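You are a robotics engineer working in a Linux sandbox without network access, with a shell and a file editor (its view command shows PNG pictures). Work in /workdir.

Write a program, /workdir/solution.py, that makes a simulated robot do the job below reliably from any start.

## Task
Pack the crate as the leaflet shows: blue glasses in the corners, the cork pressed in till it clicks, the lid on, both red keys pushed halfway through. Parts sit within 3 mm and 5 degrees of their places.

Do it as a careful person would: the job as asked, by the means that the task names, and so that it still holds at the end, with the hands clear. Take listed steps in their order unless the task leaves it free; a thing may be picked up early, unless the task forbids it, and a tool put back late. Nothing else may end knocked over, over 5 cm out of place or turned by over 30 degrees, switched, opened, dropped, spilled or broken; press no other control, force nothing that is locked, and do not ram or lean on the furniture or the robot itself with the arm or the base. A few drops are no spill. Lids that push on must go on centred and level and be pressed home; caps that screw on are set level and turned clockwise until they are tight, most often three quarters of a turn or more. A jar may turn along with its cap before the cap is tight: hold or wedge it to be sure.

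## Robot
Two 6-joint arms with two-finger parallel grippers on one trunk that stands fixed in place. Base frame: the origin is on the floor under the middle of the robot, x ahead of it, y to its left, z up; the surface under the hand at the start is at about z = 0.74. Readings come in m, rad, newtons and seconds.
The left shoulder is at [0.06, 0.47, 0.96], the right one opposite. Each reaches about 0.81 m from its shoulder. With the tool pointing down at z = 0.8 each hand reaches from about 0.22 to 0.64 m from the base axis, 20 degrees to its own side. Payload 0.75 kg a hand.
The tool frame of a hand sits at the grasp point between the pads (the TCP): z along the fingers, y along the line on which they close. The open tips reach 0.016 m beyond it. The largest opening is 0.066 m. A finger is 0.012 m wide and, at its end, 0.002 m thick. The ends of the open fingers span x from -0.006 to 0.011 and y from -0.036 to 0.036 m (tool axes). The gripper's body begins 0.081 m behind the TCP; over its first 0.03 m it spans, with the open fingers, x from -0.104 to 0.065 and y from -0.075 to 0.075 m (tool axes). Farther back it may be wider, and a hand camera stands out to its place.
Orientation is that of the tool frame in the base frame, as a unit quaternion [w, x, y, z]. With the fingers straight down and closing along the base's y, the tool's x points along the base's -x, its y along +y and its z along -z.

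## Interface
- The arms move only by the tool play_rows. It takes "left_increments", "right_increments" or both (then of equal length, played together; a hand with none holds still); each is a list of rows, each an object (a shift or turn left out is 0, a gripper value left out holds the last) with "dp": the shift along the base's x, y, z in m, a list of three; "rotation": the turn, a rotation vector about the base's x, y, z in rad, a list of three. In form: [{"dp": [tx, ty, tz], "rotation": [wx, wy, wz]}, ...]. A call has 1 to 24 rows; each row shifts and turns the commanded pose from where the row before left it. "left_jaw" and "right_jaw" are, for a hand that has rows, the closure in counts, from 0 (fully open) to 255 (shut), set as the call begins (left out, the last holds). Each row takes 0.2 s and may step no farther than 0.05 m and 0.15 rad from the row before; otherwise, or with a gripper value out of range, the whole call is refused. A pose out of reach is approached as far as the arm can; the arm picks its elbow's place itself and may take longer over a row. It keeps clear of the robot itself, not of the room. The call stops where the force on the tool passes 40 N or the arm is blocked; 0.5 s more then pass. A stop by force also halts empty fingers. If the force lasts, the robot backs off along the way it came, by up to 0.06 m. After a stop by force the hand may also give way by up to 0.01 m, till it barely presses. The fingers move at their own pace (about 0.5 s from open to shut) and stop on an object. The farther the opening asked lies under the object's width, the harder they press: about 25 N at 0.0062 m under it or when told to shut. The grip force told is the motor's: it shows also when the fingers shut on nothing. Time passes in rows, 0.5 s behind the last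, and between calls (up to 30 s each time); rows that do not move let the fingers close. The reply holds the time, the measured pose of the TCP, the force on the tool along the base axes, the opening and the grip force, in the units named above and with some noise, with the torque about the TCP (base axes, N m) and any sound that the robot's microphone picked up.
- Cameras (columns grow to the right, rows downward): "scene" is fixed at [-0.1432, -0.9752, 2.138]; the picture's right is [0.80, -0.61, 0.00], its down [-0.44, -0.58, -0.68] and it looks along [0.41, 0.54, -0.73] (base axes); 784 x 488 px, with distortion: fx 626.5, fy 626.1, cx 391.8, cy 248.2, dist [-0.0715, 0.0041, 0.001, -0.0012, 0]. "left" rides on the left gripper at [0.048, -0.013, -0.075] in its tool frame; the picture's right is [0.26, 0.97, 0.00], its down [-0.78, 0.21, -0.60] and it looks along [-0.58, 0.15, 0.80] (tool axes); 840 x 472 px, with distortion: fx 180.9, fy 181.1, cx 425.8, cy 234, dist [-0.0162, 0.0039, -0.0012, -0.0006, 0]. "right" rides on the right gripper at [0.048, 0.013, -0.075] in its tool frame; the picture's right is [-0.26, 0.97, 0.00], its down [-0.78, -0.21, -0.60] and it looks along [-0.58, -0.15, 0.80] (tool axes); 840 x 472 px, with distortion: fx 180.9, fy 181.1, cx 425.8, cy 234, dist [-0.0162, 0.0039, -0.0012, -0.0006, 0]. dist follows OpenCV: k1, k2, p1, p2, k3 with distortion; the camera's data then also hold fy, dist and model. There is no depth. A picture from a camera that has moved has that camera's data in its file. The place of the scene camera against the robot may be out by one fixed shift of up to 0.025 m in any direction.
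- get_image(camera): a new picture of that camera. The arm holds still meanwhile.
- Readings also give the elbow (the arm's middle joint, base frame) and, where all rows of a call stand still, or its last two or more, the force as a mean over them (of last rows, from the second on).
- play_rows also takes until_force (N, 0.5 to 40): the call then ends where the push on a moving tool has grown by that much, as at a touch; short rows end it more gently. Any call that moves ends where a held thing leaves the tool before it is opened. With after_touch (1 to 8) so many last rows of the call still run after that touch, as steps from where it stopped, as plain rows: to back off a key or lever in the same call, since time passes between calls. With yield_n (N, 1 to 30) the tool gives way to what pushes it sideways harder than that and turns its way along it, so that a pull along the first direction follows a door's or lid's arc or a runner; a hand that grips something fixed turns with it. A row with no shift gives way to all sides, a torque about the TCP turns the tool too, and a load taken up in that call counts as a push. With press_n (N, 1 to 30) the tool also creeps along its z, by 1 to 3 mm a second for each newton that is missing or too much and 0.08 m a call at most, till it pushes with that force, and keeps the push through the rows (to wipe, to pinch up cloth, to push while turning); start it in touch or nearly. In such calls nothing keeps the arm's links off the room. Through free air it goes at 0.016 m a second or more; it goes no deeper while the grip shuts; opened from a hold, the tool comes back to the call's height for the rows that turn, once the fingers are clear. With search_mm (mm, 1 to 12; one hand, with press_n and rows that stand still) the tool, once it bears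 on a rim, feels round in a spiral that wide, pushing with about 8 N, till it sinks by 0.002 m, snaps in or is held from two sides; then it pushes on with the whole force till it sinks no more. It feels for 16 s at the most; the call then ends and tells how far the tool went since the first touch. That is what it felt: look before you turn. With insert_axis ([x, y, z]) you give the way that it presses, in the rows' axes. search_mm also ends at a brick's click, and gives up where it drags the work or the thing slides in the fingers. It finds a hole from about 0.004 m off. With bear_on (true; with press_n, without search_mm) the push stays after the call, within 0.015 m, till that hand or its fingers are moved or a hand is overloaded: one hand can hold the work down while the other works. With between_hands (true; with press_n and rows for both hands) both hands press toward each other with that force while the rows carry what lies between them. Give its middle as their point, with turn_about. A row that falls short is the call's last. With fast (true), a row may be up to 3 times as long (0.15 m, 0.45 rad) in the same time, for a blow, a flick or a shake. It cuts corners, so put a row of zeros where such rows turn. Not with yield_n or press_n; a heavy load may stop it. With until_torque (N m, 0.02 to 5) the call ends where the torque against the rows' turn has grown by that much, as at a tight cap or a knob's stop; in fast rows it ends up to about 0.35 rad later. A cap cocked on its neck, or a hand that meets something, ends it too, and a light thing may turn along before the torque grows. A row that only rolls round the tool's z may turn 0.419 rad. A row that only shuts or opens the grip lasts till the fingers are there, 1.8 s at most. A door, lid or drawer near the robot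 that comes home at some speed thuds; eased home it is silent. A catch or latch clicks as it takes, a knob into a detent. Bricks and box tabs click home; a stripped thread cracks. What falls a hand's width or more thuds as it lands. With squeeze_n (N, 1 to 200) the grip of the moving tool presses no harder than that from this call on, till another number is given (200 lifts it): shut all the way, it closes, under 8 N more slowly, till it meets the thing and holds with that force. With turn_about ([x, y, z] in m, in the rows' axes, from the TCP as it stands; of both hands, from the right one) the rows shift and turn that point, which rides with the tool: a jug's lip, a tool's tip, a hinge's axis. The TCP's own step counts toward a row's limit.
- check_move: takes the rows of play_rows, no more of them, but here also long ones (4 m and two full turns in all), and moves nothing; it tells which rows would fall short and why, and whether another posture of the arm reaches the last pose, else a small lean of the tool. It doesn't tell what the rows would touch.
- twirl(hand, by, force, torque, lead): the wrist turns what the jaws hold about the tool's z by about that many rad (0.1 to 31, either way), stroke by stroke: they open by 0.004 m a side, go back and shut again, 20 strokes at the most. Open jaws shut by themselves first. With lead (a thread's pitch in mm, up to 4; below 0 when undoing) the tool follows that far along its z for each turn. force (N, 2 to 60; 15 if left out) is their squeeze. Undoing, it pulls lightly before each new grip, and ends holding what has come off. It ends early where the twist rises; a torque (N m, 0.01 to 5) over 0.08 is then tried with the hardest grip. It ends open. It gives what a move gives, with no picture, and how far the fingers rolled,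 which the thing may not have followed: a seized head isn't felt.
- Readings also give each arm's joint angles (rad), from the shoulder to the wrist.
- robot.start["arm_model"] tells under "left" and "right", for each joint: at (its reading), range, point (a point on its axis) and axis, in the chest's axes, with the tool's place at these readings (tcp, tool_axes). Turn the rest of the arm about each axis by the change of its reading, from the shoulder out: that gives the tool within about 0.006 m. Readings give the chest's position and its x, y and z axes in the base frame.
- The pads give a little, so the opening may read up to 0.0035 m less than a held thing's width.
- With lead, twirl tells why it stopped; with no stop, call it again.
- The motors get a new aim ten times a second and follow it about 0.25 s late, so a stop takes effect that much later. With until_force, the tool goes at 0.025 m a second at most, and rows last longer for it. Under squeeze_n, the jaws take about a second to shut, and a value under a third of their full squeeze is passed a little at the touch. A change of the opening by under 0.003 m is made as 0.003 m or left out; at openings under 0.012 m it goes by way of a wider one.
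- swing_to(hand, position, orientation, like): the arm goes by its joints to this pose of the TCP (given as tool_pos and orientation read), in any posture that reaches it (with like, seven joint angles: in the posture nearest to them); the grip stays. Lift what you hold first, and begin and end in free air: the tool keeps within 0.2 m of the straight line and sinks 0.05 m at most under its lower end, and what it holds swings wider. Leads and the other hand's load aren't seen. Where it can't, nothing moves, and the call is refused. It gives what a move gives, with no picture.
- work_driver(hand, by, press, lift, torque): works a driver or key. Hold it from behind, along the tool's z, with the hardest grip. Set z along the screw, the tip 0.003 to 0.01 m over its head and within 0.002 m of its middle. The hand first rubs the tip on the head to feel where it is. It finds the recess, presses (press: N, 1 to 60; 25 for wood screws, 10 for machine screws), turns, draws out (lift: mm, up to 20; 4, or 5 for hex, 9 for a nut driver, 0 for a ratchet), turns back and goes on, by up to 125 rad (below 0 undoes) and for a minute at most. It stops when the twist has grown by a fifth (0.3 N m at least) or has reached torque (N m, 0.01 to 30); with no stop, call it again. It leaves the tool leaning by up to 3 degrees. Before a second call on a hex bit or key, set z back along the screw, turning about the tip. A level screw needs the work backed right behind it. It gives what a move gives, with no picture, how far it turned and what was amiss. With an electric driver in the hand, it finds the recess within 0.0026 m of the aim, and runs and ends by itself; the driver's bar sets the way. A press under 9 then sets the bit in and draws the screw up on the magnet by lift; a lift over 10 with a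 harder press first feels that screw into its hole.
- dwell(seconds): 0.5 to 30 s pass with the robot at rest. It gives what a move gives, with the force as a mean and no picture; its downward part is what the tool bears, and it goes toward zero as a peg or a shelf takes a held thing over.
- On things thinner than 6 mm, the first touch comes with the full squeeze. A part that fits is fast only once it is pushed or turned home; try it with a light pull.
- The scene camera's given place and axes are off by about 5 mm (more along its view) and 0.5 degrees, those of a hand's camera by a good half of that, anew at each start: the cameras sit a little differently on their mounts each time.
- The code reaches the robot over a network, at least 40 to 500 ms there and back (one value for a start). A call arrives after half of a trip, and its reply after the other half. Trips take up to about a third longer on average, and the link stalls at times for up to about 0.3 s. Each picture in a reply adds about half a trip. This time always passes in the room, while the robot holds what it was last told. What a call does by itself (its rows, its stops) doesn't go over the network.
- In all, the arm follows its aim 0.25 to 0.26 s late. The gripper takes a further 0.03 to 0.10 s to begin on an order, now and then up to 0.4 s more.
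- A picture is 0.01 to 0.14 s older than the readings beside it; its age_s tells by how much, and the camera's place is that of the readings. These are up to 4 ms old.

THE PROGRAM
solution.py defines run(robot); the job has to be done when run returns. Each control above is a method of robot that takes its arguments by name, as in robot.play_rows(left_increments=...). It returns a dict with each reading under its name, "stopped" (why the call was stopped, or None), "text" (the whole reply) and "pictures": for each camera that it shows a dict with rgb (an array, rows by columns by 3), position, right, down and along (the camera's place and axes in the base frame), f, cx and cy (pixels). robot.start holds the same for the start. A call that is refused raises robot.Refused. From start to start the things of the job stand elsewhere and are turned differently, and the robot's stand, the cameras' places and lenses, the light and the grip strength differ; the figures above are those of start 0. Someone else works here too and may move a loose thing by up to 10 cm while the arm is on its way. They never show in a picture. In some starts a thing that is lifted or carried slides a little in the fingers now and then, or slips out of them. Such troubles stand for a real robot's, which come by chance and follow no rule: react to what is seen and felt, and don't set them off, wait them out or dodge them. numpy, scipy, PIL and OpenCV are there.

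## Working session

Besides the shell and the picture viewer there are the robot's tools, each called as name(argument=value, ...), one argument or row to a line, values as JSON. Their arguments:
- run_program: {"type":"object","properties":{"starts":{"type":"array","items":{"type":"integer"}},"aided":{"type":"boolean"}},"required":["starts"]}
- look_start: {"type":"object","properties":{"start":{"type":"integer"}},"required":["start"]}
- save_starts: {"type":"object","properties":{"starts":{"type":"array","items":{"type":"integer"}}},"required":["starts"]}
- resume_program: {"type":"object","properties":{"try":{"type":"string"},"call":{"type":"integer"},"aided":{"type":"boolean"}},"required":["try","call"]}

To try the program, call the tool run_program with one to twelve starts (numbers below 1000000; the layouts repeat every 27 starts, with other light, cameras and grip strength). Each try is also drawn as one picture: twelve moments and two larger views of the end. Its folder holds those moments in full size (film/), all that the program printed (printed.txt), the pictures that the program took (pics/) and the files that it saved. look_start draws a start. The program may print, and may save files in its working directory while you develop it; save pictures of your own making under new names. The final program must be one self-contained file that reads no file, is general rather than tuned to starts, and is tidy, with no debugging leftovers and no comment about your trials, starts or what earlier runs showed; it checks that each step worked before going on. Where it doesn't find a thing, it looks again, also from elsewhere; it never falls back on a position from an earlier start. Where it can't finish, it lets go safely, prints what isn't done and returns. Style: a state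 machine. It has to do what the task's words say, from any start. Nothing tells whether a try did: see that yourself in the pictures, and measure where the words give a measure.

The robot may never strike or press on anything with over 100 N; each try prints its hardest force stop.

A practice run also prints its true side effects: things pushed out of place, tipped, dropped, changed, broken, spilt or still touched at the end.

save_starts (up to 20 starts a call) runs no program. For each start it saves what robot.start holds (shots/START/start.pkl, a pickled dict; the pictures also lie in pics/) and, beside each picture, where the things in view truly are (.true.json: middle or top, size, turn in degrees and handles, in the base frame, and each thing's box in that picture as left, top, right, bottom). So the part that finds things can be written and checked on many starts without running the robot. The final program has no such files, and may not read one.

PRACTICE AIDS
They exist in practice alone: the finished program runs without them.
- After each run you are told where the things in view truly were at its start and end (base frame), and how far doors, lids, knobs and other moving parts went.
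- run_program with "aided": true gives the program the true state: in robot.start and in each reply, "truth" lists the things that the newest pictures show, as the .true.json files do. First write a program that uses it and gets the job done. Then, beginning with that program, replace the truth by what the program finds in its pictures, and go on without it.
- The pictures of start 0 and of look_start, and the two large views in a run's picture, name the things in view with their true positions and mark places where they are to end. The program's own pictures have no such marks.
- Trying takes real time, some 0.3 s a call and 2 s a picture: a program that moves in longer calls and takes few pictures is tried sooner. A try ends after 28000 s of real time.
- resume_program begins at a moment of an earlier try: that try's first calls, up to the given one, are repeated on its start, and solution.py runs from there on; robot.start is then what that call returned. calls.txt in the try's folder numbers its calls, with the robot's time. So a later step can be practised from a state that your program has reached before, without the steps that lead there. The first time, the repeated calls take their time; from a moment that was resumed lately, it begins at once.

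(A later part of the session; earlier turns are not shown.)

```bash
cd /workdir && wc -l src/*.py && ls dev runs | head -120
```

```text
    95 src/a_head.py
   106 src/b_shape.py
   260 src/c_view.py
   119 src/d_models.py
   225 src/e_arm.py
    67 src/f_calib.py
   265 src/g_world.py
   302 src/h_plan.py
   225 src/i_scout.py
   466 src/j_job.py
  2130 total
dev:
__pycache__
c1.py
c2.py
c3.py
cal8.pkl
d1.py
d2.py
d3.py
e1.py
e2.py
e3.py
e4.py
ed.py
f1.py
f2.py
g1.py
g2.py
g3.py
inject.py
k1.py
k2.py
k3.py
l1.py
l2.py
l3.py
lib.py
m1.py
m2.py
m3.py
m4.py
m5.py
mode.py
old_job.py
p1.py
p2.py
p3.py
pics.py
poses1.pkl
poses2.pkl
q1.py
q2.py
q3.py
q4.py
q5.py
q6.py
r1.py
r2.py
rp.py
s1.py
s2.py
s3.py
s4.py
sheet.py
show.py
spy.py
t1.py
t10.py
t11.py
t12.py
t13.py
t14.py
t15.py
t16.py
t17.py
t18.py
t2.py
t3.py
t4.py
t5.py
t6.py
t7.py
t8.py
t9.py
util.py
x0.py
x1.py
x2.py
x3.py

runs:
002_start1
004_start6
005_start6
006_start1
006_start13
006_start6
007_start11
007_start15
008_start10
008_start16
008_start17
008_start3
008_start6
008_start7
009_start0
009_start5
010_start5
011_start5
012_start0
012_start5
013_start0
013_start2
013_start4
013_start5
014_start0
014_start10
014_start13
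014_start2
015_start0
015_start1
015_start17
015_start20
016_start0
016_start10
016_start17
016_start9
017_start41
017_start42
017_start43
```

```bash
cd /workdir && cat src/j_job.py
```

```text
# ---------------------------------------------------------------- the job

WORK_SPOT = flat(0.31, 0.0)  # both hands reach all of the crate here
OFFERS = [(flat(x, 0, CRUISE + 0.04, side * np.pi / 2) @ resting(SLOTS_UP, 45), 0) for x in (0.37, 0.42) for side in (-1, 1)]
PATIENCE = 8  # troubles in a row before giving up
U = np.repeat([MM, DEG], 3)


class Job:
    """The state machine. Each state is a method that returns the next one."""

    def __init__(self, robot):
        self.robot, self.arms = robot, [Arm(robot, hand) for hand in HANDS]
        self.world = World()
        self.pilot, self.planner = Pilot(self.arms, self.world), Planner(self.arms, self.world)
        self.scout = Scout(self.pilot)
        self.todo, self.undone, self.way = places_in_crate(), [], []
        self.plan = self.crate = self.tool = self.retreat = None
        self.troubles = self.redone = self.moves = 0  # since a place was last filled
        self.watched, self.inspections = False, 3
        self.settling = {arm: np.zeros(3) for arm in self.arms}  # how far, in the tool's axes, a glass ends from where it is aimed

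    def run(self, state=None):
        state = state or self.wake
        for _ in range(800):
            try:
                state = state()
            except (Trouble, self.robot.Refused) as trouble:
                note("trouble:", trouble)
                self.troubles += 1
                state = self.recover if self.crate else self.survey
                if self.troubles >= PATIENCE:
                    state = self.give_up if self.troubles < PATIENCE + 3 else None
            if state is None:
                break
        for place in self.undone + self.todo:
            note(f"not done: the {place.kind.name} is not in its place")

    # -- states: finding things

    def wake(self):
        for arm in self.arms:
            arm.swing(arm.solve(self.pilot.home(arm)))
        return self.survey

    def survey(self):
        views = self.scout.survey(self.troubles * (-1) ** self.troubles * 12 * DEG)
        self.scout.find_missing(self.todo, views)
        self.crate, self.troubles = self.world.one(Kinds.crate), 0
        return self.choose

    def recover(self):
        """Frees the hands of what is not safely held, and lifts them."""
        for arm in self.arms:
            load, working = self.world.load(arm), self.plan and arm is self.plan.arm
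            if load and load.kind in (Kinds.crate, Kinds.rack):
                load.put(levelled(load.pose))
            elif load and not arm.grips(load.grasp.width):
                load.put(load.pose)
                self.world.things.remove(load)
            if working and not self.world.load(arm):
                arm.jaws(max(arm.opening, release_opening(self.plan.grasp, self.plan.place)))
            elif working and self.retreat is not None:
                arm.line(self.retreat, 0.006, free=False)
            self.pilot.rise(arm)
        self.retreat = None
        return self.search

    def search(self):
        """Looks again with the free hands: where the trouble was, and if need be over the whole table."""
        def update():
            self.scout.take_stock(views)
            self.scout.find_missing(self.todo, views)
            self.scout.find_fallen(self.todo, views)

        free, views = [arm for arm in self.arms if not self.world.load(arm)], []
        spot, turned = self.plan and self.plan.thing.middle, self.troubles // 2 * (-1) ** self.troubles * 12 * DEG
        for arm in free:
            arm.jaws(FULL_OPENING)
            views += self.scout.look_round(arm, spot, turned) if self.plan and self.troubles else []
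        if views:
            update()
        if free and (not views or self.troubles > 1 or self.todo[0].kind in self.world.missing(self.todo)):
            views += [view for arm in free for view in self.scout.look_over(arm, turned)]
            update()
        return self.choose

    # -- states: deciding

    def choose(self):
        if not self.todo:
            return self.finish
        if self.todo[0].kind is Kinds.lid and self.inspections:
            return self.inspect
        if self.moves > 2 * PATIENCE:
            return self.give_up
        self.plan, self.moves = None, self.moves + 1
        self.plan = self.plan_room() or self.plan_packing()
        if self.plan.thing.parent is self.plan.arm:
            return self.carry if self.plan.place else self.put_down
        return self.approach

    def in_the_way(self, way, pose, shape):
        """Whether a thing at a pose would meet the crate on its way over some stops, or lie too near it at the last."""
        stops = [self.crate.pose, *way]
        poses = [stepped(a, difference(b, a) * share) for a, b in zip(stops, way) for share in (0.2, 0.4, 0.6, 0.8, 1)]
        near = [gap(CRATE, crate, shape, pose, 0.03) for crate in stops[:1] + poses]
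        return near[-1] < 0.025 or min(near) < min(0.012, near[0] - 3 * MM)

    def plan_room(self):
        """The next step in bringing the crate to the work spot, if it is not there and can be drawn there."""
        self.way, here = [], self.crate.pose
        plan = size(difference(WORK_SPOT, here)[:2]) > 0.025 and self.planner.plan(self.crate, [(WORK_SPOT, 0)], grasps_of(self.crate))
        if not plan:
            return None
        others = [thing for thing in self.world.apart_from(self.crate) if thing.parent not in (self.crate, *self.arms)]
        ways = [[WORK_SPOT]] + [[flat(x, here[1, 3] * share), WORK_SPOT] for x, share in ((0.37, 1), (0.32, 1), (0.32, 0.5), (here[0, 3], 0))]
        blocked = [([thing for thing in others if self.in_the_way(way, thing.pose, thing.shape)], way) for way in ways]
        things, self.way = min(blocked, key=lambda entry: sum(thing.shape.radius for thing in entry[0]))
        shifts = (self.plan_shift(thing) for thing in things if thing.shape.radius < 0.05)
        return next(filter(None, shifts), plan)

    def plan_place(self, thing, place):
        """A plan to put a thing in a place. Only a divider that was picked up flat changes hands for it."""
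        goals = [(pose, 0) for pose in alike(place.kind, self.crate.pose @ place.pose)]
        return self.planner.plan(thing, goals, grasps_of(thing) if thing.parent not in self.arms or thing.grasp.edgewise else [], place)

    def cost_from(self, thing, pose, planning):
        """The cost of a plan if a thing lay at a pose."""
        local, parent = thing.local, thing.parent
        thing.put(pose)
        plan = planning()
        thing.local, thing.parent = local, parent
        return plan.cost if plan else 20

    def free_spots(self, thing):
        """The best few spots that are free for a thing, each with a cost."""
        spots = []
        for x, y in product((0.27, 0.33, 0.39), (0.2, 0.26, 0.32, 0.38, -0.2, -0.26, -0.32)):
            room = min(other.shape.distance(apply(inverse(other.pose), [(x, y, TABLE + 3 * MM)]))[0] for other in self.world.apart_from(thing))
            if room > thing.shape.radius + 0.02 and not self.in_the_way(self.way, flat(x, y) @ thing.kind.rests[0], thing.shape):
                spots.append((0.1 / room + 4 * size(thing.middle[:2] - (x, y)) + 10 * abs(abs(y) - 0.23), x, y))
        return sorted(spots)[:4]

    def landings(self, thing, poses, outlook):
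        """Goals at free spots. The thing comes to rest as in the first pose, also from the others; `outlook` plans what follows."""
        kind, lying, goals = thing.kind, is_tipped(poses[0]), []
        for (cost, x, y), yaw in product(self.free_spots(thing), np.arange(0, (2 * np.pi if lying else kind.period or 1e-3) - 1e-6, 30 * DEG)):
            spot = flat(x, y, yaw=yaw)
            cost += self.cost_from(thing, spot @ poses[0], outlook) if outlook else 0
            for pose in poses:
                toppling = 4 * size(difference(settled(pose), pose)[3:])
                goals += [(turned @ pose, cost + toppling) for turned in ([spot] if lying else alike(kind, spot))]
        return goals

    def plan_shift(self, thing, place=None):
        """A plan to put a thing at a free spot: upright and handy for a place if that can be done, else on its side and handy for that.

        A divider cannot stand alone; it is held out for the other hand instead.
        """
        def plan(goals):
            return self.planner.plan(thing, goals, [] if thing.parent in self.arms else rough_grasps_of(thing))

        kind, side = thing.kind, tilt_of(thing.kind.rests[-1]) / DEG
        tipped = bool(side) and (thing.parent in self.arms or is_tipped(thing.pose))
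        tilts = [0] + [20, -20] * tipped + [160, -160] * (tipped and kind is Kinds.key)
        upright = OFFERS if tipped and kind.tight and place else self.landings(
            thing, [resting(kind.shape, degrees) for degrees in tilts], place and (lambda: self.plan_place(thing, place)))
        lying = [kind.rests[-1], flat(0, 0, 0, np.pi) @ resting(kind.shape, -side)]
        return plan(upright) or tipped and plan(self.landings(thing, lying, place and (lambda: plan(upright))))

    def plan_draw(self, rack):
        """A plan to draw the rack a little nearer, the way that leaves it most room."""
        arm = min(self.arms, key=lambda arm: size(rack.middle - arm.shoulder))
        others = [other for other in self.world.apart_from(rack) if other.parent is not rack]
        goals = []
        for aside in np.arange(-40, 41, 20) * DEG:
            goal = shifted(rack.pose, -0.022 / np.cos(aside) * about_z(arm.heading(rack.middle) + aside)[:, 0])
            room = min(gap(RACK, goal, other.shape, other.pose, 0.01) for other in others)
            goals.append((goal, aside**2 + 100 * (0.01 - room)))
        return self.planner.plan(rack, goals, grasps_of(rack))

    def plan_packing(self):
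        """A plan that fills the next place, or else clears it, or else brings a thing for it within reach."""
        def distance(thing):
            return size((thing.middle - apply(self.crate.pose, place.pose[:3, 3]))[:2])

        place = self.todo[0]
        spare = sorted((thing for thing in self.world.apart_from(self.crate) if not thing.place), key=distance)
        loads = [thing for thing in spare if thing.parent in self.arms]
        blocking = [thing for thing in spare if thing.parent is self.crate and (is_tipped(thing.pose) or distance(thing) < place.kind.shape.high[1] + 0.02)]
        things = loads or blocking[:1] or [thing for thing in spare if thing.kind is place.kind]
        if not things:
            raise Trouble(f"no {place.kind.name} is in sight")
        fitting = [thing for thing in things if thing.kind is place.kind]
        ready = [thing for thing in fitting if not (set(blocking) - {thing} or loads and self.troubles > 2)]
        neighbours = [other for other in spare if other.shape.radius < 0.05 and not loads and 0 < size(other.middle - things[0].middle) < 0.1]
        plans = chain((self.plan_place(thing, place) for thing in ready),
                      (self.plan_shift(thing, place if thing in fitting else None) for thing in things if not thing.tight or thing.parent is self.crate),
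                      (self.plan_draw(thing.parent) for thing in things[:1] if thing.parent in self.world.all(Kinds.rack)),
                      (self.plan_shift(thing) for thing in neighbours))
        plan = next(filter(None, plans), None)
        if not plan:
            raise Trouble(f"the {things[0].kind.name} is out of reach")
        return plan

    # -- states: taking and moving

    def approach(self):
        """Comes down over the thing, and looks at it twice on the way."""
        arm, thing, grasp = self.plan.arm, self.plan.thing, self.plan.grasp
        tool, views = thing.pose @ grasp.pose, []
        note("take", thing.kind.name, arm.hand, round(self.plan.cost, 1), thing.middle / MM, "lean", round(np.arccos(-tool[2, 2]) / DEG), "stretch", round(arm.stretch(tool), 3), "to", self.plan.goal[:3, 3] / MM)
        if thing.parent not in self.arms:
            self.pilot.park(self.pilot.other(arm))
        self.pilot.travel(arm, shifted(tool, 0.06 * upward(tool)), False)
        arm.jaws(grasp.opening)
        for doubt in (1.0, 0.6):
            if views:
                arm.line(shifted(tool, 0.03 * upward(tool)))
            views.append(self.pilot.look(arm))
            if not self.scout.track(thing, views, doubt):
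                raise Trouble(f"the {thing.kind.name} is not where it was")
            tool, expected = thing.pose @ grasp.pose, tool
            if size(difference(tool, expected)[3:]) > 30 * DEG or np.isinf(self.planner.pick(arm, thing, grasp)):
                return self.choose
        return self.grip

    def grip(self):
        arm, thing, grasp = self.plan.arm, self.plan.thing, self.plan.grasp
        tool, source, former = thing.pose @ grasp.pose, thing.parent, thing.grasp
        arm.line(shifted(tool, 6 * MM * upward(tool)), 0.008)
        arm.creep(shifted(tool, -3 * MM * EZ * grasp.edgewise), PAD, 1.5 * MM)
        miss = difference(inverse(arm.pose) @ tool @ frame(PAD), frame(PAD))
        arm.jaws(0, grasp.edgewise)
        note("  shut", miss / U, "opening", round(arm.opening / MM, 1), arm.force)
        if not arm.grips(grasp.width):
            self.planner.shunned.append((arm, tool))
            self.world.things = self.world.apart_from(thing if thing.tight else None)
            arm.jaws(grasp.opening)
            raise Trouble(f"the fingers missed the {thing.kind.name}")
        thing.local = frame(PAD) @ nudge(miss * (1, 0, 1, 0, 1, 0)) @ frame(-PAD) @ grasp.held
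        thing.parent, thing.grasp, arm.heard = arm, grasp, ""
        if thing.kind in (Kinds.crate, Kinds.rack):
            return self.drag
        if source in self.arms:
            source.jaws(former.width + 7 * MM)
            source.line(source.pose @ frame(-0.05 * EZ), 0.01)
        if source is self.crate and self.plan.place:
            arm.line(shifted(arm.pose, self.entry), 0.006, free=False)
        arm.line(shifted(arm.pose, 0.025 * upward(arm.pose)), 0.008)
        return self.carry if self.plan.place else self.put_down

    def let_go(self):
        arm = self.plan.arm
        arm.jaws(release_opening(self.plan.grasp, self.plan.place))
        self.retreat = None
        arm.line(shifted(arm.pose, 0.03 * upward(arm.pose)), 0.008)

    def drag(self):
        """Slides the crate or the rack over the table."""
        arm, thing = self.plan.arm, self.plan.thing
        for stop in self.way if thing is self.crate else [self.plan.goal]:
            arm.line(shifted(stop @ inverse(thing.local), 1 * MM * EZ), 0.008, free=False)
        thing.put(levelled(thing.pose))
        self.let_go()
        if not self.scout.track(thing, self.pilot.look_at(arm, thing.middle, 0.24), 4):
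            raise Trouble(f"the {thing.kind.name} is not where it was put")
        thing.put(levelled(thing.pose))
        if thing is self.crate and len(self.scout.calibration.landmarks) < 2:
            self.scout.recalibrate(thing)
            if self.world.missing(self.todo):
                return self.search
        return self.choose

    def put_down(self):
        """Sets the thing in hand on the table; a goal in the air is where the other hand takes it."""
        arm, thing, goal = self.plan.arm, self.plan.thing, self.plan.goal
        tool = goal @ inverse(thing.local)
        self.pilot.park(self.pilot.other(arm))
        self.pilot.travel(arm, tool)
        if goal[2, 3] > CRUISE:
            return self.choose
        arm.line(shifted(tool, 0.012 * EZ))
        arm.creep(tool, thing.local[:3, 3], 4 * MM)
        note("  down", difference(goal, thing.pose) / U, arm.opening / MM, arm.force)
        thing.put(squared(thing.kind, settled(goal)))
        self.let_go()
        if not self.scout.track(thing, [self.pilot.look(arm)], 1.5):
            raise Trouble(f"the {thing.kind.name} is not where it was put")
        return self.choose

    # -- states: packing

    @property
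    def entry(self):
        return self.crate.pose[:3, :3] @ self.plan.place.entry

    def seat(self, crate):
        """Where the part in hand is to end, with the crate at a pose."""
        pose, kind = self.plan.place.pose, self.plan.place.kind
        if kind is Kinds.cork:
            pose = flat(*self.world.one(Kinds.flask).local[:2, 3], pose[2, 3])
        return nearest_alike(kind, crate @ pose, self.plan.goal)

    def both_views(self):
        return [self.pilot.look(arm) for arm in [self.plan.arm] + [self.pilot.other(self.plan.arm)] * self.watched]

    def measure_hold(self, doubt):
        """Looks how the part sits in the fingers, and works out the tool's pose at which it will be seated."""
        arm, thing = self.plan.arm, self.plan.thing
        if not arm.grips(thing.grasp.width):
            raise Trouble(f"the {thing.kind.name} has slipped from the fingers")
        spread, views = np.array([2.5 * MM, 0.5 * MM, 2.5 * MM, 1 * DEG, 3 * DEG, 1 * DEG]), self.both_views()
        for factor in (doubt, 2.5, 4):
            crate = self.scout.compare(thing, views, arm.pose @ frame(PAD), factor * spread)
            if crate is not None:
                self.tool = self.seat(crate) @ inverse(thing.local)
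                return
        raise Trouble(f"the {thing.kind.name} does not show in the fingers")

    def to_go(self):
        """How far the part in hand still is from its seat, along its way in."""
        return difference(self.plan.thing.pose, self.tool @ self.plan.thing.local)[:3] @ unit(self.entry)

    def carry(self):
        """Brings the part over its place, and the other hand's camera to where it can watch."""
        arm, thing, watcher = self.plan.arm, self.plan.thing, self.pilot.other(self.plan.arm)
        tool = self.seat(self.crate.pose) @ inverse(thing.local)
        hover = shifted(tool, self.entry + 9 * MM * EZ)
        self.pilot.park(watcher)
        self.pilot.travel(arm, shifted(hover, 0.012 * EZ))
        self.watched = thing.shape is not GLASS and self.pilot.post(watcher, thing, [hover, tool, arm.pose])
        note("  watcher", self.watched, watcher.pose[:3, 3] / MM, watcher.pose[:3, 2])
        self.measure_hold(1.0)
        return self.lower if thing.shape is GLASS else self.enter

    def enter(self):
        """Lines the part up at the brink of its place and starts it in; tries anew if it catches."""
        arm, thing, entry = self.plan.arm, self.plan.thing, self.entry
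        upright, depth = entry[2] > size(entry) / 2, min(9 * MM, 0.7 * size(entry)) + 4 * MM * (thing.kind is Kinds.key)
        for _ in range(4):
            arm.line(shifted(self.tool, entry + 9 * MM * EZ), 0.012)
            self.measure_hold(0.5)
            brink = shifted(self.tool, entry + 2.5 * MM * EZ * upright)
            arm.creep(brink, thing.local[:3, 3], lever=0.01 + thing.shape.radius * bool(thing.kind.period))
            note("  brink", difference(thing.pose, brink @ thing.local) / U, arm.force)
            self.retreat, before = shifted(arm.pose, 4 * MM * unit(entry)), thing.local
            if upright:
                arm.creep(shifted(self.tool, entry - depth * EZ), thing.local[:3, 3], 3 * MM, 0)
            else:
                arm.line(shifted(arm.pose, (size(entry) - depth - self.to_go()) * unit(entry)), 0.003, free=False)
            if thing.kind.period:
                self.measure_hold(0.7)
            note("  probe", difference(thing.pose, shifted(self.tool, entry - depth * unit(entry)) @ thing.local) / U, arm.force)
            if self.to_go() < size(entry) - depth + 4 * MM and size(difference(thing.local, before)[3:]) < (1.5 if upright else 6) * DEG:
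                return self.press if thing.kind is Kinds.cork else self.push if thing.kind.period else self.lower
            arm.line(self.retreat, 0.006, free=False)
            arm.line(shifted(self.tool, entry + 0.03 * EZ))
        raise Trouble(f"the {thing.kind.name} does not go in")

    def push(self):
        """Slides a guided part home."""
        arm, thing = self.plan.arm, self.plan.thing
        arm.line(shifted(self.tool, -1 * MM * EZ), 0.005, free=False)
        for _ in range(4 * (thing.kind is Kinds.key)):
            self.measure_hold(0.7)
            note("  pushed", difference(thing.pose, self.tool @ thing.local) / U, arm.force)
            if abs(self.to_go()) < 1.3 * MM:
                break
            arm.line(shifted(arm.pose, -self.to_go() * unit(self.entry)), 0.003, free=False)
        return self.release

    def lower(self):
        """Stands a loose part in the middle of its cell."""
        arm, thing = self.plan.arm, self.plan.thing
        if thing.shape is GLASS:
            arm.line(shifted(self.tool, self.entry + 0.035 * EZ))
        arm.line(shifted(self.tool, 9 * MM * EZ), 0.008)
        self.measure_hold(0.6)
        allowance = self.tool[:3, :3] @ self.settling[arm] * (1, 1, 0) * (thing.shape is GLASS)
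        arm.creep(shifted(self.tool, -0.3 * MM * EZ - allowance), thing.local[:3, 3], 0.7 * MM, 0)
        return self.release

    def press(self):
        """Presses the cork, harder each time, till it is heard to snap in; it is then one with the flask."""
        arm, cork, flask = self.plan.arm, self.plan.thing, self.world.one(Kinds.flask)
        for force in (9, 14, 20, 27, 0):
            if any(sound in arm.heard for sound in ("snap", "click")):
                break
            if not force:
                raise Trouble("the cork does not click")
            arm.press(force, cork.local[:3, 3])
            note("  pressed", force, difference(cork.pose, self.tool @ cork.local) / U, arm.force, arm.heard)
        self.world.things = self.world.apart_from(cork, flask)
        self.todo[0] = flask.place._replace(kind=Kinds.corked)
        corked = self.world.add(Kinds.corked, cork.local @ frame((0, 0, -CORK_SEAT * MM)), arm)
        self.plan = self.plan._replace(thing=corked, place=self.todo[0])
        return self.release

    def release(self):
        thing, seat = self.plan.thing, self.seat(self.crate.pose)
        note("  seated", difference(thing.pose, self.tool @ thing.local) / U, self.plan.arm.force, round(self.plan.arm.opening / MM, 1))
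        thing.put(seat if thing.kind.tight else frame((*thing.pose[:2, 3], seat[2, 3]), seat[:3, :3]), self.crate)
        thing.place = self.todo.pop(0)
        self.let_go()
        return self.check

    def verify(self, thing, views, tolerance):
        """Measures a packed thing; its place is opened again if it is not there, or not true enough."""
        place, tight = thing.place, thing.kind.tight
        spread = np.array([0.6 * MM] * 2 + [1.2 * MM] + [0.3 * DEG] * 3 if tight else [1.5 * MM] * 2 + [0.8 * MM] + [1 * DEG] * 3)
        shows = any(self.scout.compare(thing, views, frame(thing.middle), factor * spread) is not None for factor in (1, 3))
        seat = nearest_alike(thing.kind, place.pose, thing.local)
        miss = difference(thing.local @ frame(thing.shape.middle), seat @ frame(thing.shape.middle))
        note("  check", thing.kind.name, shows, miss / U)
        if shows and size(miss[:2]) < (3 * MM if tight else tolerance) and abs(miss[2]) < 3 * MM and size(miss[3:]) < 4 * DEG:
            thing.local = seat if tight else thing.local
            return True
        thing.place = None
        self.todo.insert(0, place)
        if not shows:
            self.world.things.remove(thing)
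            raise Trouble(f"the {thing.kind.name} does not show in its place")
        return False

    def check(self):
        arm, thing, place = self.plan.arm, self.plan.thing, self.plan.place
        good = self.verify(thing, self.both_views(), min(2.1 + 0.3 * self.redone, 2.9) * MM)
        if thing.shape is GLASS:
            miss = thing.middle - apply(self.crate.pose @ place.pose, GLASS.middle)
            self.settling[arm] += 0.4 * self.tool[:3, :3].T @ (miss * (1, 1, 0)).clip(-2.5 * MM, 2.5 * MM)
        if good:
            self.troubles = self.redone = self.moves = 0
            self.planner.shunned = []
        else:
            self.redone += 1
        return self.choose

    def inspect(self):
        """Looks over the flask and the glasses once more before the lid hides them."""
        views = [view for arm in self.arms[::-1] for view in self.pilot.look_at(arm, self.crate.middle, 0.2)]
        results = [self.verify(thing, views, 3 * MM) for thing in self.world.all(Kinds.corked, Kinds.blue, Kinds.orange) if thing.place]
        self.inspections = 0 if all(results) else self.inspections - 1
        return self.choose

    # -- states: ending

    def give_up(self):
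        """Puts down what is in the hands."""
        self.undone, self.todo = self.undone + self.todo, []
        self.recover()
        for load in filter(None, map(self.world.load, self.arms)):
            self.plan = self.plan_shift(load)
            if self.plan:
                return self.put_down
        return self.finish

    def finish(self):
        for arm in self.arms:
            self.pilot.park(arm)
        return None


def run(robot):
    Job(robot).run()
```

```bash
cd /workdir && cat src/h_plan.py
```

```text
# ---------------------------------------------------------------- grasps and plans

CRUISE = TABLE + 0.13
Grasp = namedtuple("Grasp", "pose held width opening cost edgewise", defaults=[False])
Place = namedtuple("Place", "kind pose entry")
Plan = namedtuple("Plan", "cost arm thing grasp goal place")


def grasps_at(points, headings, leans, width, opening, cost=0.0, twist=0.0, base=np.eye(4)):
    """Tool poses in a thing's axes, and its pose in the tool's once the fingers have shut and turned it by `twist`.

    Lengths are in millimetres and angles in degrees.
    """
    def tool(point, heading, lean):
        axes = pointing(heading * DEG, lean * DEG)
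        return base @ frame(np.array(point) * MM - axes @ PAD, axes)

    return [Grasp(tool(point, heading + twist, lean), inverse(tool(point, heading, lean)), width * MM, opening * MM, cost + ((lean - 5) / 25) ** 2)
            for point, heading, lean in product(points, headings, leans)]


def grasps_of(thing):
    """The ways to hold a thing for its place, deep in the fingers if there is room."""
    kind, all_round = thing.kind, range(0, 360, 15)
    if kind is Kinds.key:
        return grasps_at([(0, -17, 0), (0, 17, 0)], (90, -90), range(-20, 50, 10), 12, 30) if thing.pose[2, 2] > 0.7 else []
    if kind is Kinds.crate:
        return grasps_at([(-85.5, 0, 39), (85.5, 0, 39)], (90, -90), range(0, 45, 10), 9, 28)
    if kind is Kinds.rack:
        return grasps_at([(x, 0, 17) for x in RACK_SLOTS], (90, -90), range(0, 35, 10), 16, 28)
    if kind is Kinds.lid:
        return [grasp for twist, along in product(range(-36, 37, 12), (-10, 0, 10))
                for grasp in grasps_at([(along, 0, 23)], (0, 180), range(0, 54, 4), 18, 40 + abs(twist) / 2, (twist / 15) ** 2 + abs(along) / 4, twist)]
    if kind in (Kinds.flask, Kinds.corked):
        return grasps_at([(0, 0, 52.5)], all_round, range(0, 25, 10), 24.8, 44)
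    if kind is Kinds.cork:
        return grasps_at([(0, 0, 15)], all_round, range(0, 25, 10), 24.8, 42)
    if kind.shape is GLASS:
        return [grasp for height, opening, cost in ((50, 56, 0), (58, 56, 3), (58, 49, 5))
                for grasp in grasps_at([(0, 0, height)], all_round, range(0, 45, 10), 40.5, opening, cost)]
    return [grasp for height, cost in ((25, 0), (30, 2)) for grasp in grasps_at([(0, 0, height)], (90, -90), range(-20, 45, 10), 3, 20, cost)]


def rough_grasps_of(thing):
    """The ways to hold a thing from above however it lies; they serve to move it somewhere handier, or to turn it over."""
    kind, tilt, leans = thing.kind, np.arctan2(-thing.pose[2, 0], thing.pose[2, 2]), range(-45, 55, 5)
    if kind is Kinds.key:
        upright = thing.pose[2, 2] > 0.7
        base = np.eye(4) if upright else frame(rotation=about_y(-np.pi / 2))
        grasps = grasps_at([(0, 0, 2)], (0, 180), leans, 54, 66, 0.5, base=base)
        for twist in range(-45, 46, 15):
            grasps += grasps_at([(0, 0, 0)], (90, -90), range(0, 55, 5), 12 if upright else 16, 32 + abs(twist) / 3, (twist / 25) ** 2, twist, base)
        return grasps
    if not is_tipped(thing.pose) or kind is Kinds.lid:
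        return grasps_at([(0, 0, 15)], range(0, 360, 15), range(0, 45, 10), 24.8, 42) if kind is Kinds.cork else grasps_of(thing)
    if kind.period:
        base = frame(kind.shape.middle, about_y(-np.pi / 2))
        return [grasp._replace(edgewise=True) for along, lean in product((-44, 44), range(0, 45, 10))
                for grasp in grasps_at([(0, along, 2 + 5 * np.sin(lean * DEG))], (90, -90), [lean], 42, 56, lean / 8, base=base)]
    girths = ([(24, 38, 0.3), (36, 39, 0), (48, 40, 0.3), (58, 41, 1)] if kind.shape is GLASS
              else [(14, 24.8, 0)] if kind is Kinds.cork else [(24, 46.6, 0), (52, 24.8, 2)])
    return [grasp for (height, width, cost), (spare, tight) in product(girths, ((15, 0), (7, 2)))
            for grasp in grasps_at([(0, 0, 0)], (0, 180), leans, width, width + spare, cost + tight, base=frame(height * MM * EZ, about_y(-tilt)))]


def places_in_crate():
    """What goes where, in the leaflet's order. `entry` leads from a place to where the part comes free."""
    def place(kind, x, y, z, entry, yaw=0.0):
        return Place(kind, flat(x * MM, y * MM, z * MM, yaw), np.array(entry) * MM)

    over_walls = (0, 0, WALL_TOP - FLOOR)
    return [*(place(Kinds.slots_up, a * PITCH / 2, 0, FLOOR, over_walls) for a in (1, -1)),
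            *(place(Kinds.slots_down, 0, a * PITCH / 2, FLOOR, over_walls, np.pi / 2) for a in (-1, 1)),
            place(Kinds.flask, 0, 0, FLOOR, over_walls),
            place(Kinds.cork, 0, 0, FLOOR + CORK_SEAT, (0, 0, 8)),
            *(place(Kinds.blue, a * PITCH, b * PITCH, FLOOR, over_walls) for b, a in product((1, -1), repeat=2)),
            *(place(Kinds.orange, a * PITCH, b * PITCH, FLOOR, over_walls) for a, b in ((0, 1), (1, 0), (0, -1), (-1, 0))),
            place(Kinds.lid, 0, 0, POST_SHOULDER, (0, 0, POST_TOP - POST_SHOULDER)),
            *(place(Kinds.key, 0, a * TENON, LID_TOP + 8, (0, -a * 35, 0)) for a in (-1, 1))]


def alike(kind, pose):
    """The poses in which a thing fills the same place."""
    return [pose @ flat(0, 0, 0, yaw) for yaw in np.arange(0, 2 * np.pi - 1e-6, kind.period or 15 * DEG)]


def clearance(tool, opening, things, level=TABLE, most=8 * MM):
    """The room round a hand. Its body must keep farther off than its fingers."""
    for shape, spare in ((fingers(round(opening / MM)), 0), (HAND_BODY, 6 * MM)):
        most = min(most, foot(shape, tool) - level - 2 * spare + 2 * MM)
        for thing in things:
            if most > 0:
                most = gap(shape, tool, thing.shape, thing.pose, most + spare) - spare
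    return most


def upward(tool):
    """The way up that keeps a thing midway between the fingers."""
    return unit(EZ - tool[2, 1] * tool[:3, 1])


def hand_at(pose, opening):
    return [Part(fingers(round(opening / MM)), pose), Part(HAND_BODY, pose)]


def release_opening(grasp, place):
    """How far the fingers open to let go; in the crate there is little room."""
    return max(grasp.width + 7 * MM, 14 * MM) if place else grasp.opening


class Planner:
    """Picks the arm and the grasp by which a thing gets to one of several poses with the most ease and room."""

    def __init__(self, arms, world):
        self.arms, self.world = arms, world
        self.shunned = []  # arms and tool poses with which a grasp has failed

    def station(self, arm, tool, opening, offsets, things, level=TABLE):
        """The cost of being at a pose and at some offsets from it."""
        poses = [shifted(tool, offset) for offset in ((0, 0, 0), *offsets)]
        strain = max(arm.strain(pose) for pose in poses)
        room = min(clearance(pose, opening, things, level) for pose in poses) if np.isfinite(strain) else 0
        return strain + (8 * MM / room - 1) if room > 1.2 * MM else np.inf

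    def pick(self, arm, thing, grasp):
        """The cost of getting the fingers round a thing. As a last resort they may roll a toppled neighbour aside."""
        tool = thing.pose @ grasp.pose
        if gap(HAND_BODY, tool, thing.shape, thing.pose, 4 * MM) < 4 * MM:
            return np.inf
        others, turned = self.world.apart_from(thing), tool @ grasp.held
        jostles = size(difference(turned, thing.pose)[3:]) > DEG and any(
            gap(thing.shape, turned, other.shape, other.pose, 2 * MM) < 2 * MM for other in others if other is not thing.parent)
        firm = [other for other in others if other.kind.period or not is_tipped(other.pose)]
        holder = hand_at(thing.parent.pose, thing.parent.opening) if thing.parent in self.arms else []
        level, above = min(foot(thing.shape, thing.pose), TABLE), [0.03 * upward(tool)]
        cost = self.station(arm, tool, grasp.opening, above, others + holder, level)
        if np.isinf(cost) and firm != others and clearance(shifted(tool, 9 * MM * EZ), grasp.opening, others, level) > 0:
            cost = 10 + self.station(arm, tool, grasp.opening, above, firm + holder, level)
        return cost + 4 * jostles

    def plan(self, thing, goals, grasps, place=None):
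        """The best plan, or None. `goals` are pairs of a pose and its own cost. A held thing is taken over only with the grasps given."""
        options = [(0, 0, arm, thing.grasp._replace(held=thing.local)) for arm in self.arms if thing.parent is arm]
        for arm, grasp in product([arm for arm in self.arms if not self.world.load(arm)], grasps):
            tool = thing.pose @ grasp.pose
            cost = grasp.cost + sum(2 for other, pose in self.shunned if other is arm and size(difference(pose, tool)[3:]) < 25 * DEG)
            options.append((cost + arm.strain(tool), cost, arm, grasp))
        others = [other for other in self.world.apart_from(thing) if other.parent is not thing]
        entry = self.world.one(Kinds.crate).pose[:3, :3] @ place.entry if place else np.zeros(3)
        way_in = [entry + 0.025 * EZ, entry] + [entry / 3, entry * 2 / 3] * bool(size(entry) > 2 * entry[2])
        best, known, poses = Plan(np.inf, *[None] * 5), {}, np.reshape([goal for goal, _ in goals], (-1, 4, 4))
        for bound, cost, arm, grasp in sorted(options, key=lambda option: option[0]):
            if bound >= best.cost:
                break
            ends, opening = poses @ inverse(grasp.held), release_opening(grasp, place)
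            sound = np.flatnonzero((ends[:, 2, 2] < -0.4) & (abs(ends[:, 2, 1]) < np.where(poses[:, 2, 3] > CRUISE, 0.8, 0.3)))
            if len(sound) and thing.parent is not arm:
                cost += self.pick(arm, thing, grasp)
            for end, (goal, extra) in ((ends[k], goals[k]) for k in sound):
                if cost + extra < best.cost:
                    key = (arm, opening, (end.round(3) + 0.0).tobytes())
                    if key not in known:
                        known[key] = self.station(arm, end, opening, way_in, others)
                    if cost + extra + known[key] < best.cost:
                        best = Plan(cost + extra + known[key], arm, thing, grasp, goal, place)
        return best if best.arm else None


# ---------------------------------------------------------------- getting about


class Pilot:
    """Moves the hands over the things on the table, and takes pictures."""

    def __init__(self, arms, world):
        self.arms, self.world = arms, world

    def other(self, arm):
        return self.arms[self.arms[0] is arm]

    def parts(self, arm, pose):
        """The hand and its load as shapes, with the tool at a pose."""
        load = self.world.load(arm)
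        return hand_at(pose, arm.opening) + ([Part(load.shape, pose @ load.local)] if load else [])

    def lowest(self, arm, pose):
        """The lowest point of the hand and its load, which may hang a little askew."""
        load = self.world.load(arm)
        heights = [foot(*part) for part in self.parts(arm, pose)]
        return min(*heights, heights[-1] - 0.1 * load.shape.radius if load else np.inf)

    def room(self, arm, pose, most):
        """The distance from a hand and its load to the other hand and the leaflet."""
        other = self.other(arm)
        around = self.parts(other, other.pose) + [(thing.shape, thing.pose) for thing in self.world.all(Kinds.leaflet)]
        return min(gap(*part, *obstacle, most) for part in self.parts(arm, pose) for obstacle in around)

    def raised(self, arm, pose, reach=0.596):
        """A pose lifted clear of everything on the table, and drawn in where that takes it out of reach."""
        pose = shifted(pose, max(CRUISE - self.lowest(arm, pose), 0) * EZ)
        outward = unit((apply(pose, -WRIST * EZ) - arm.shoulder) * (1, 1, 0))
        return shifted(pose, -1.1 * max(arm.stretch(pose) - reach, 0) * outward)

    def rise(self, arm):
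        pose = self.raised(arm, arm.pose)
        if pose[2, 3] > arm.pose[2, 3] + 8 * MM:
            arm.line(pose, 0.02)

    def route(self, arm, goal):
        """The readings on a way over to above the goal, and the room that it leaves."""
        start, goal, routes = arm.pose, self.raised(arm, goal), []
        for via in ([], [start], [goal], [start, goal]):
            stops = [arm.solve(pose, 0.605) for pose in [self.raised(arm, pose, 0.48) for pose in via] + [goal]]
            if any(joints is None for joints in stops):
                continue
            path = [joints for a, b in zip([arm.joints] + stops, stops) for joints in arm.sweep(a, b)]
            lifted = [arm.solve(self.raised(arm, arm.pose_at(joints), 0.6), 0.605) for joints in path]
            path = [old if new is None or size(new - old) > 0.5 else new for old, new in zip(path, lifted)]
            routes.append((min(self.room(arm, arm.pose_at(joints), 25 * MM) for joints in path), path))
            if routes[-1][0] >= min(self.room(arm, start, 25 * MM), self.room(arm, goal, 25 * MM)) - 1 * MM:
                break
        return max(routes, key=lambda route: route[0], default=(0, None))

    def travel(self, arm, goal, insist=True):
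        """Goes up, and over to above the goal; the other hand makes way if need be."""
        self.rise(arm)
        if arm.calls > 25:
            arm.swing(arm.joints)
        room, path = self.route(arm, goal)
        if room < 10 * MM and insist:
            self.park(self.other(arm), False)
            room, path = self.route(arm, goal)
        if room <= 0:
            raise Trouble(f"there is no free way for the {arm.hand} hand")
        arm.follow(path)

    def home(self, arm):
        """The pose in which a hand waits; a load stays level."""
        lean = np.arccos(-arm.pose[2, 2]) if self.world.load(arm) else 10 * DEG
        return frame((0.39 + 0.1 * np.sin(lean - 10 * DEG), 0.45 * arm.side, 0.98), pointing(0, lean))

    def park(self, arm, insist=True):
        if size(difference(self.home(arm), arm.pose)[:3]) > 0.03:
            self.travel(arm, self.home(arm), insist)

    def viewpoint(self, arm, target, distance, turned=0.0, roll=0.0, aside=0.0):
        """A pose from which the camera sees a point, as steeply and from as near that distance as may be."""
        best = None
        for lean, factor, extra in product(np.arange(10, 55, 5) * DEG, (1, 1.13, 1.27, 1.42, 1.6), (0, -0.3, 0.3)):
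            axes = pointing(arm.heading(target) + turned + extra, lean, roll)
            pose = frame(target - axes @ (arm.mount[:3, 3] + factor * distance * unit(np.array([-0.1, np.tan(aside), 1]))), axes)
            cost = lean / (15 * DEG) + 6 * (factor - 1) + 2 * abs(extra) + 0.5 * arm.strain(pose)
            if cost < (best[0] if best else np.inf) and self.lowest(arm, pose) > CRUISE and self.room(arm, pose, 0.03) >= 0.03:
                best = cost, pose

    def post(self, arm, thing, tools):
        """Takes an idle hand to where it best sees what the other one holds at the first of some poses."""
        worker, view = self.other(arm), copy(arm.view)
        busy = [part for tool in tools for part in self.parts(worker, tool)]
        pose = tools[0] @ thing.local
        target = apply(pose, thing.shape.middle)
        hiding = busy[:2] + [(other.shape, other.pose) for other in self.world.things if size(other.middle - target) < 0.15 and other is not thing]
        view.screens = [(fingers(round(arm.opening / MM)), inverse(arm.mount))]
        own = unit(target - apply(tools[0], worker.mount[:3, 3]))

        def worth(tool):
            strain, back = arm.strain(tool), inverse(tool @ arm.mount)
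            if strain > 3 or (abs(view.project(apply(back, target)) - view.centre + (0, 100)) > (330, 110)).any():
                return 0
            count = Trace(view, thing.shape, back @ pose, [(shape, back @ at) for shape, at in hiding], 4.0).count
            return count * (1.1 - (own @ unit(target - inverse(back)[:3, 3])) ** 2) / (1 + 0.1 * strain)

        options = [(1.4 * worth(arm.pose), arm.pose)]
        for bearing, distance, aside, lean in product(np.arange(-150, 151, 20) * DEG, (0.17, 0.21, 0.25, 0.29), (-1, 0, 1), (15 * DEG, 40 * DEG)):
            bearing += arm.heading(target)
            axes = pointing(bearing + aside * 50 * DEG, lean)
            tool = self.raised(arm, frame(target - distance * about_z(bearing)[:, 0] - axes @ arm.mount[:3, 3], axes))
            options.append((worth(tool), tool))
        for value, tool in sorted(options, key=lambda option: -option[0]):
            if value > 0 and min(gap(*part, *obstacle, 0.035) for part in self.parts(arm, tool) for obstacle in busy) >= 0.035:
                if tool is options[0][1]:
                    return True
                room, path = self.route(arm, tool)
                if room >= 20 * MM:
                    arm.follow(path)
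                    return True
        return False

    def look(self, arm):
        view, other = arm.look(), self.other(arm)
        view.screens += [(shape, inverse(view.pose) @ pose) for shape, pose in self.parts(other, other.pose)[:2]]
        return view

    def look_at(self, arm, target, distance, *angles):
        """A list of one view of a point, or of none if no pose gives one."""
        self.park(self.other(arm))
        pose = self.viewpoint(arm, np.array(target), distance, *angles)
        if pose is None:
            return []
        self.travel(arm, pose)
        return [self.look(arm)]
```

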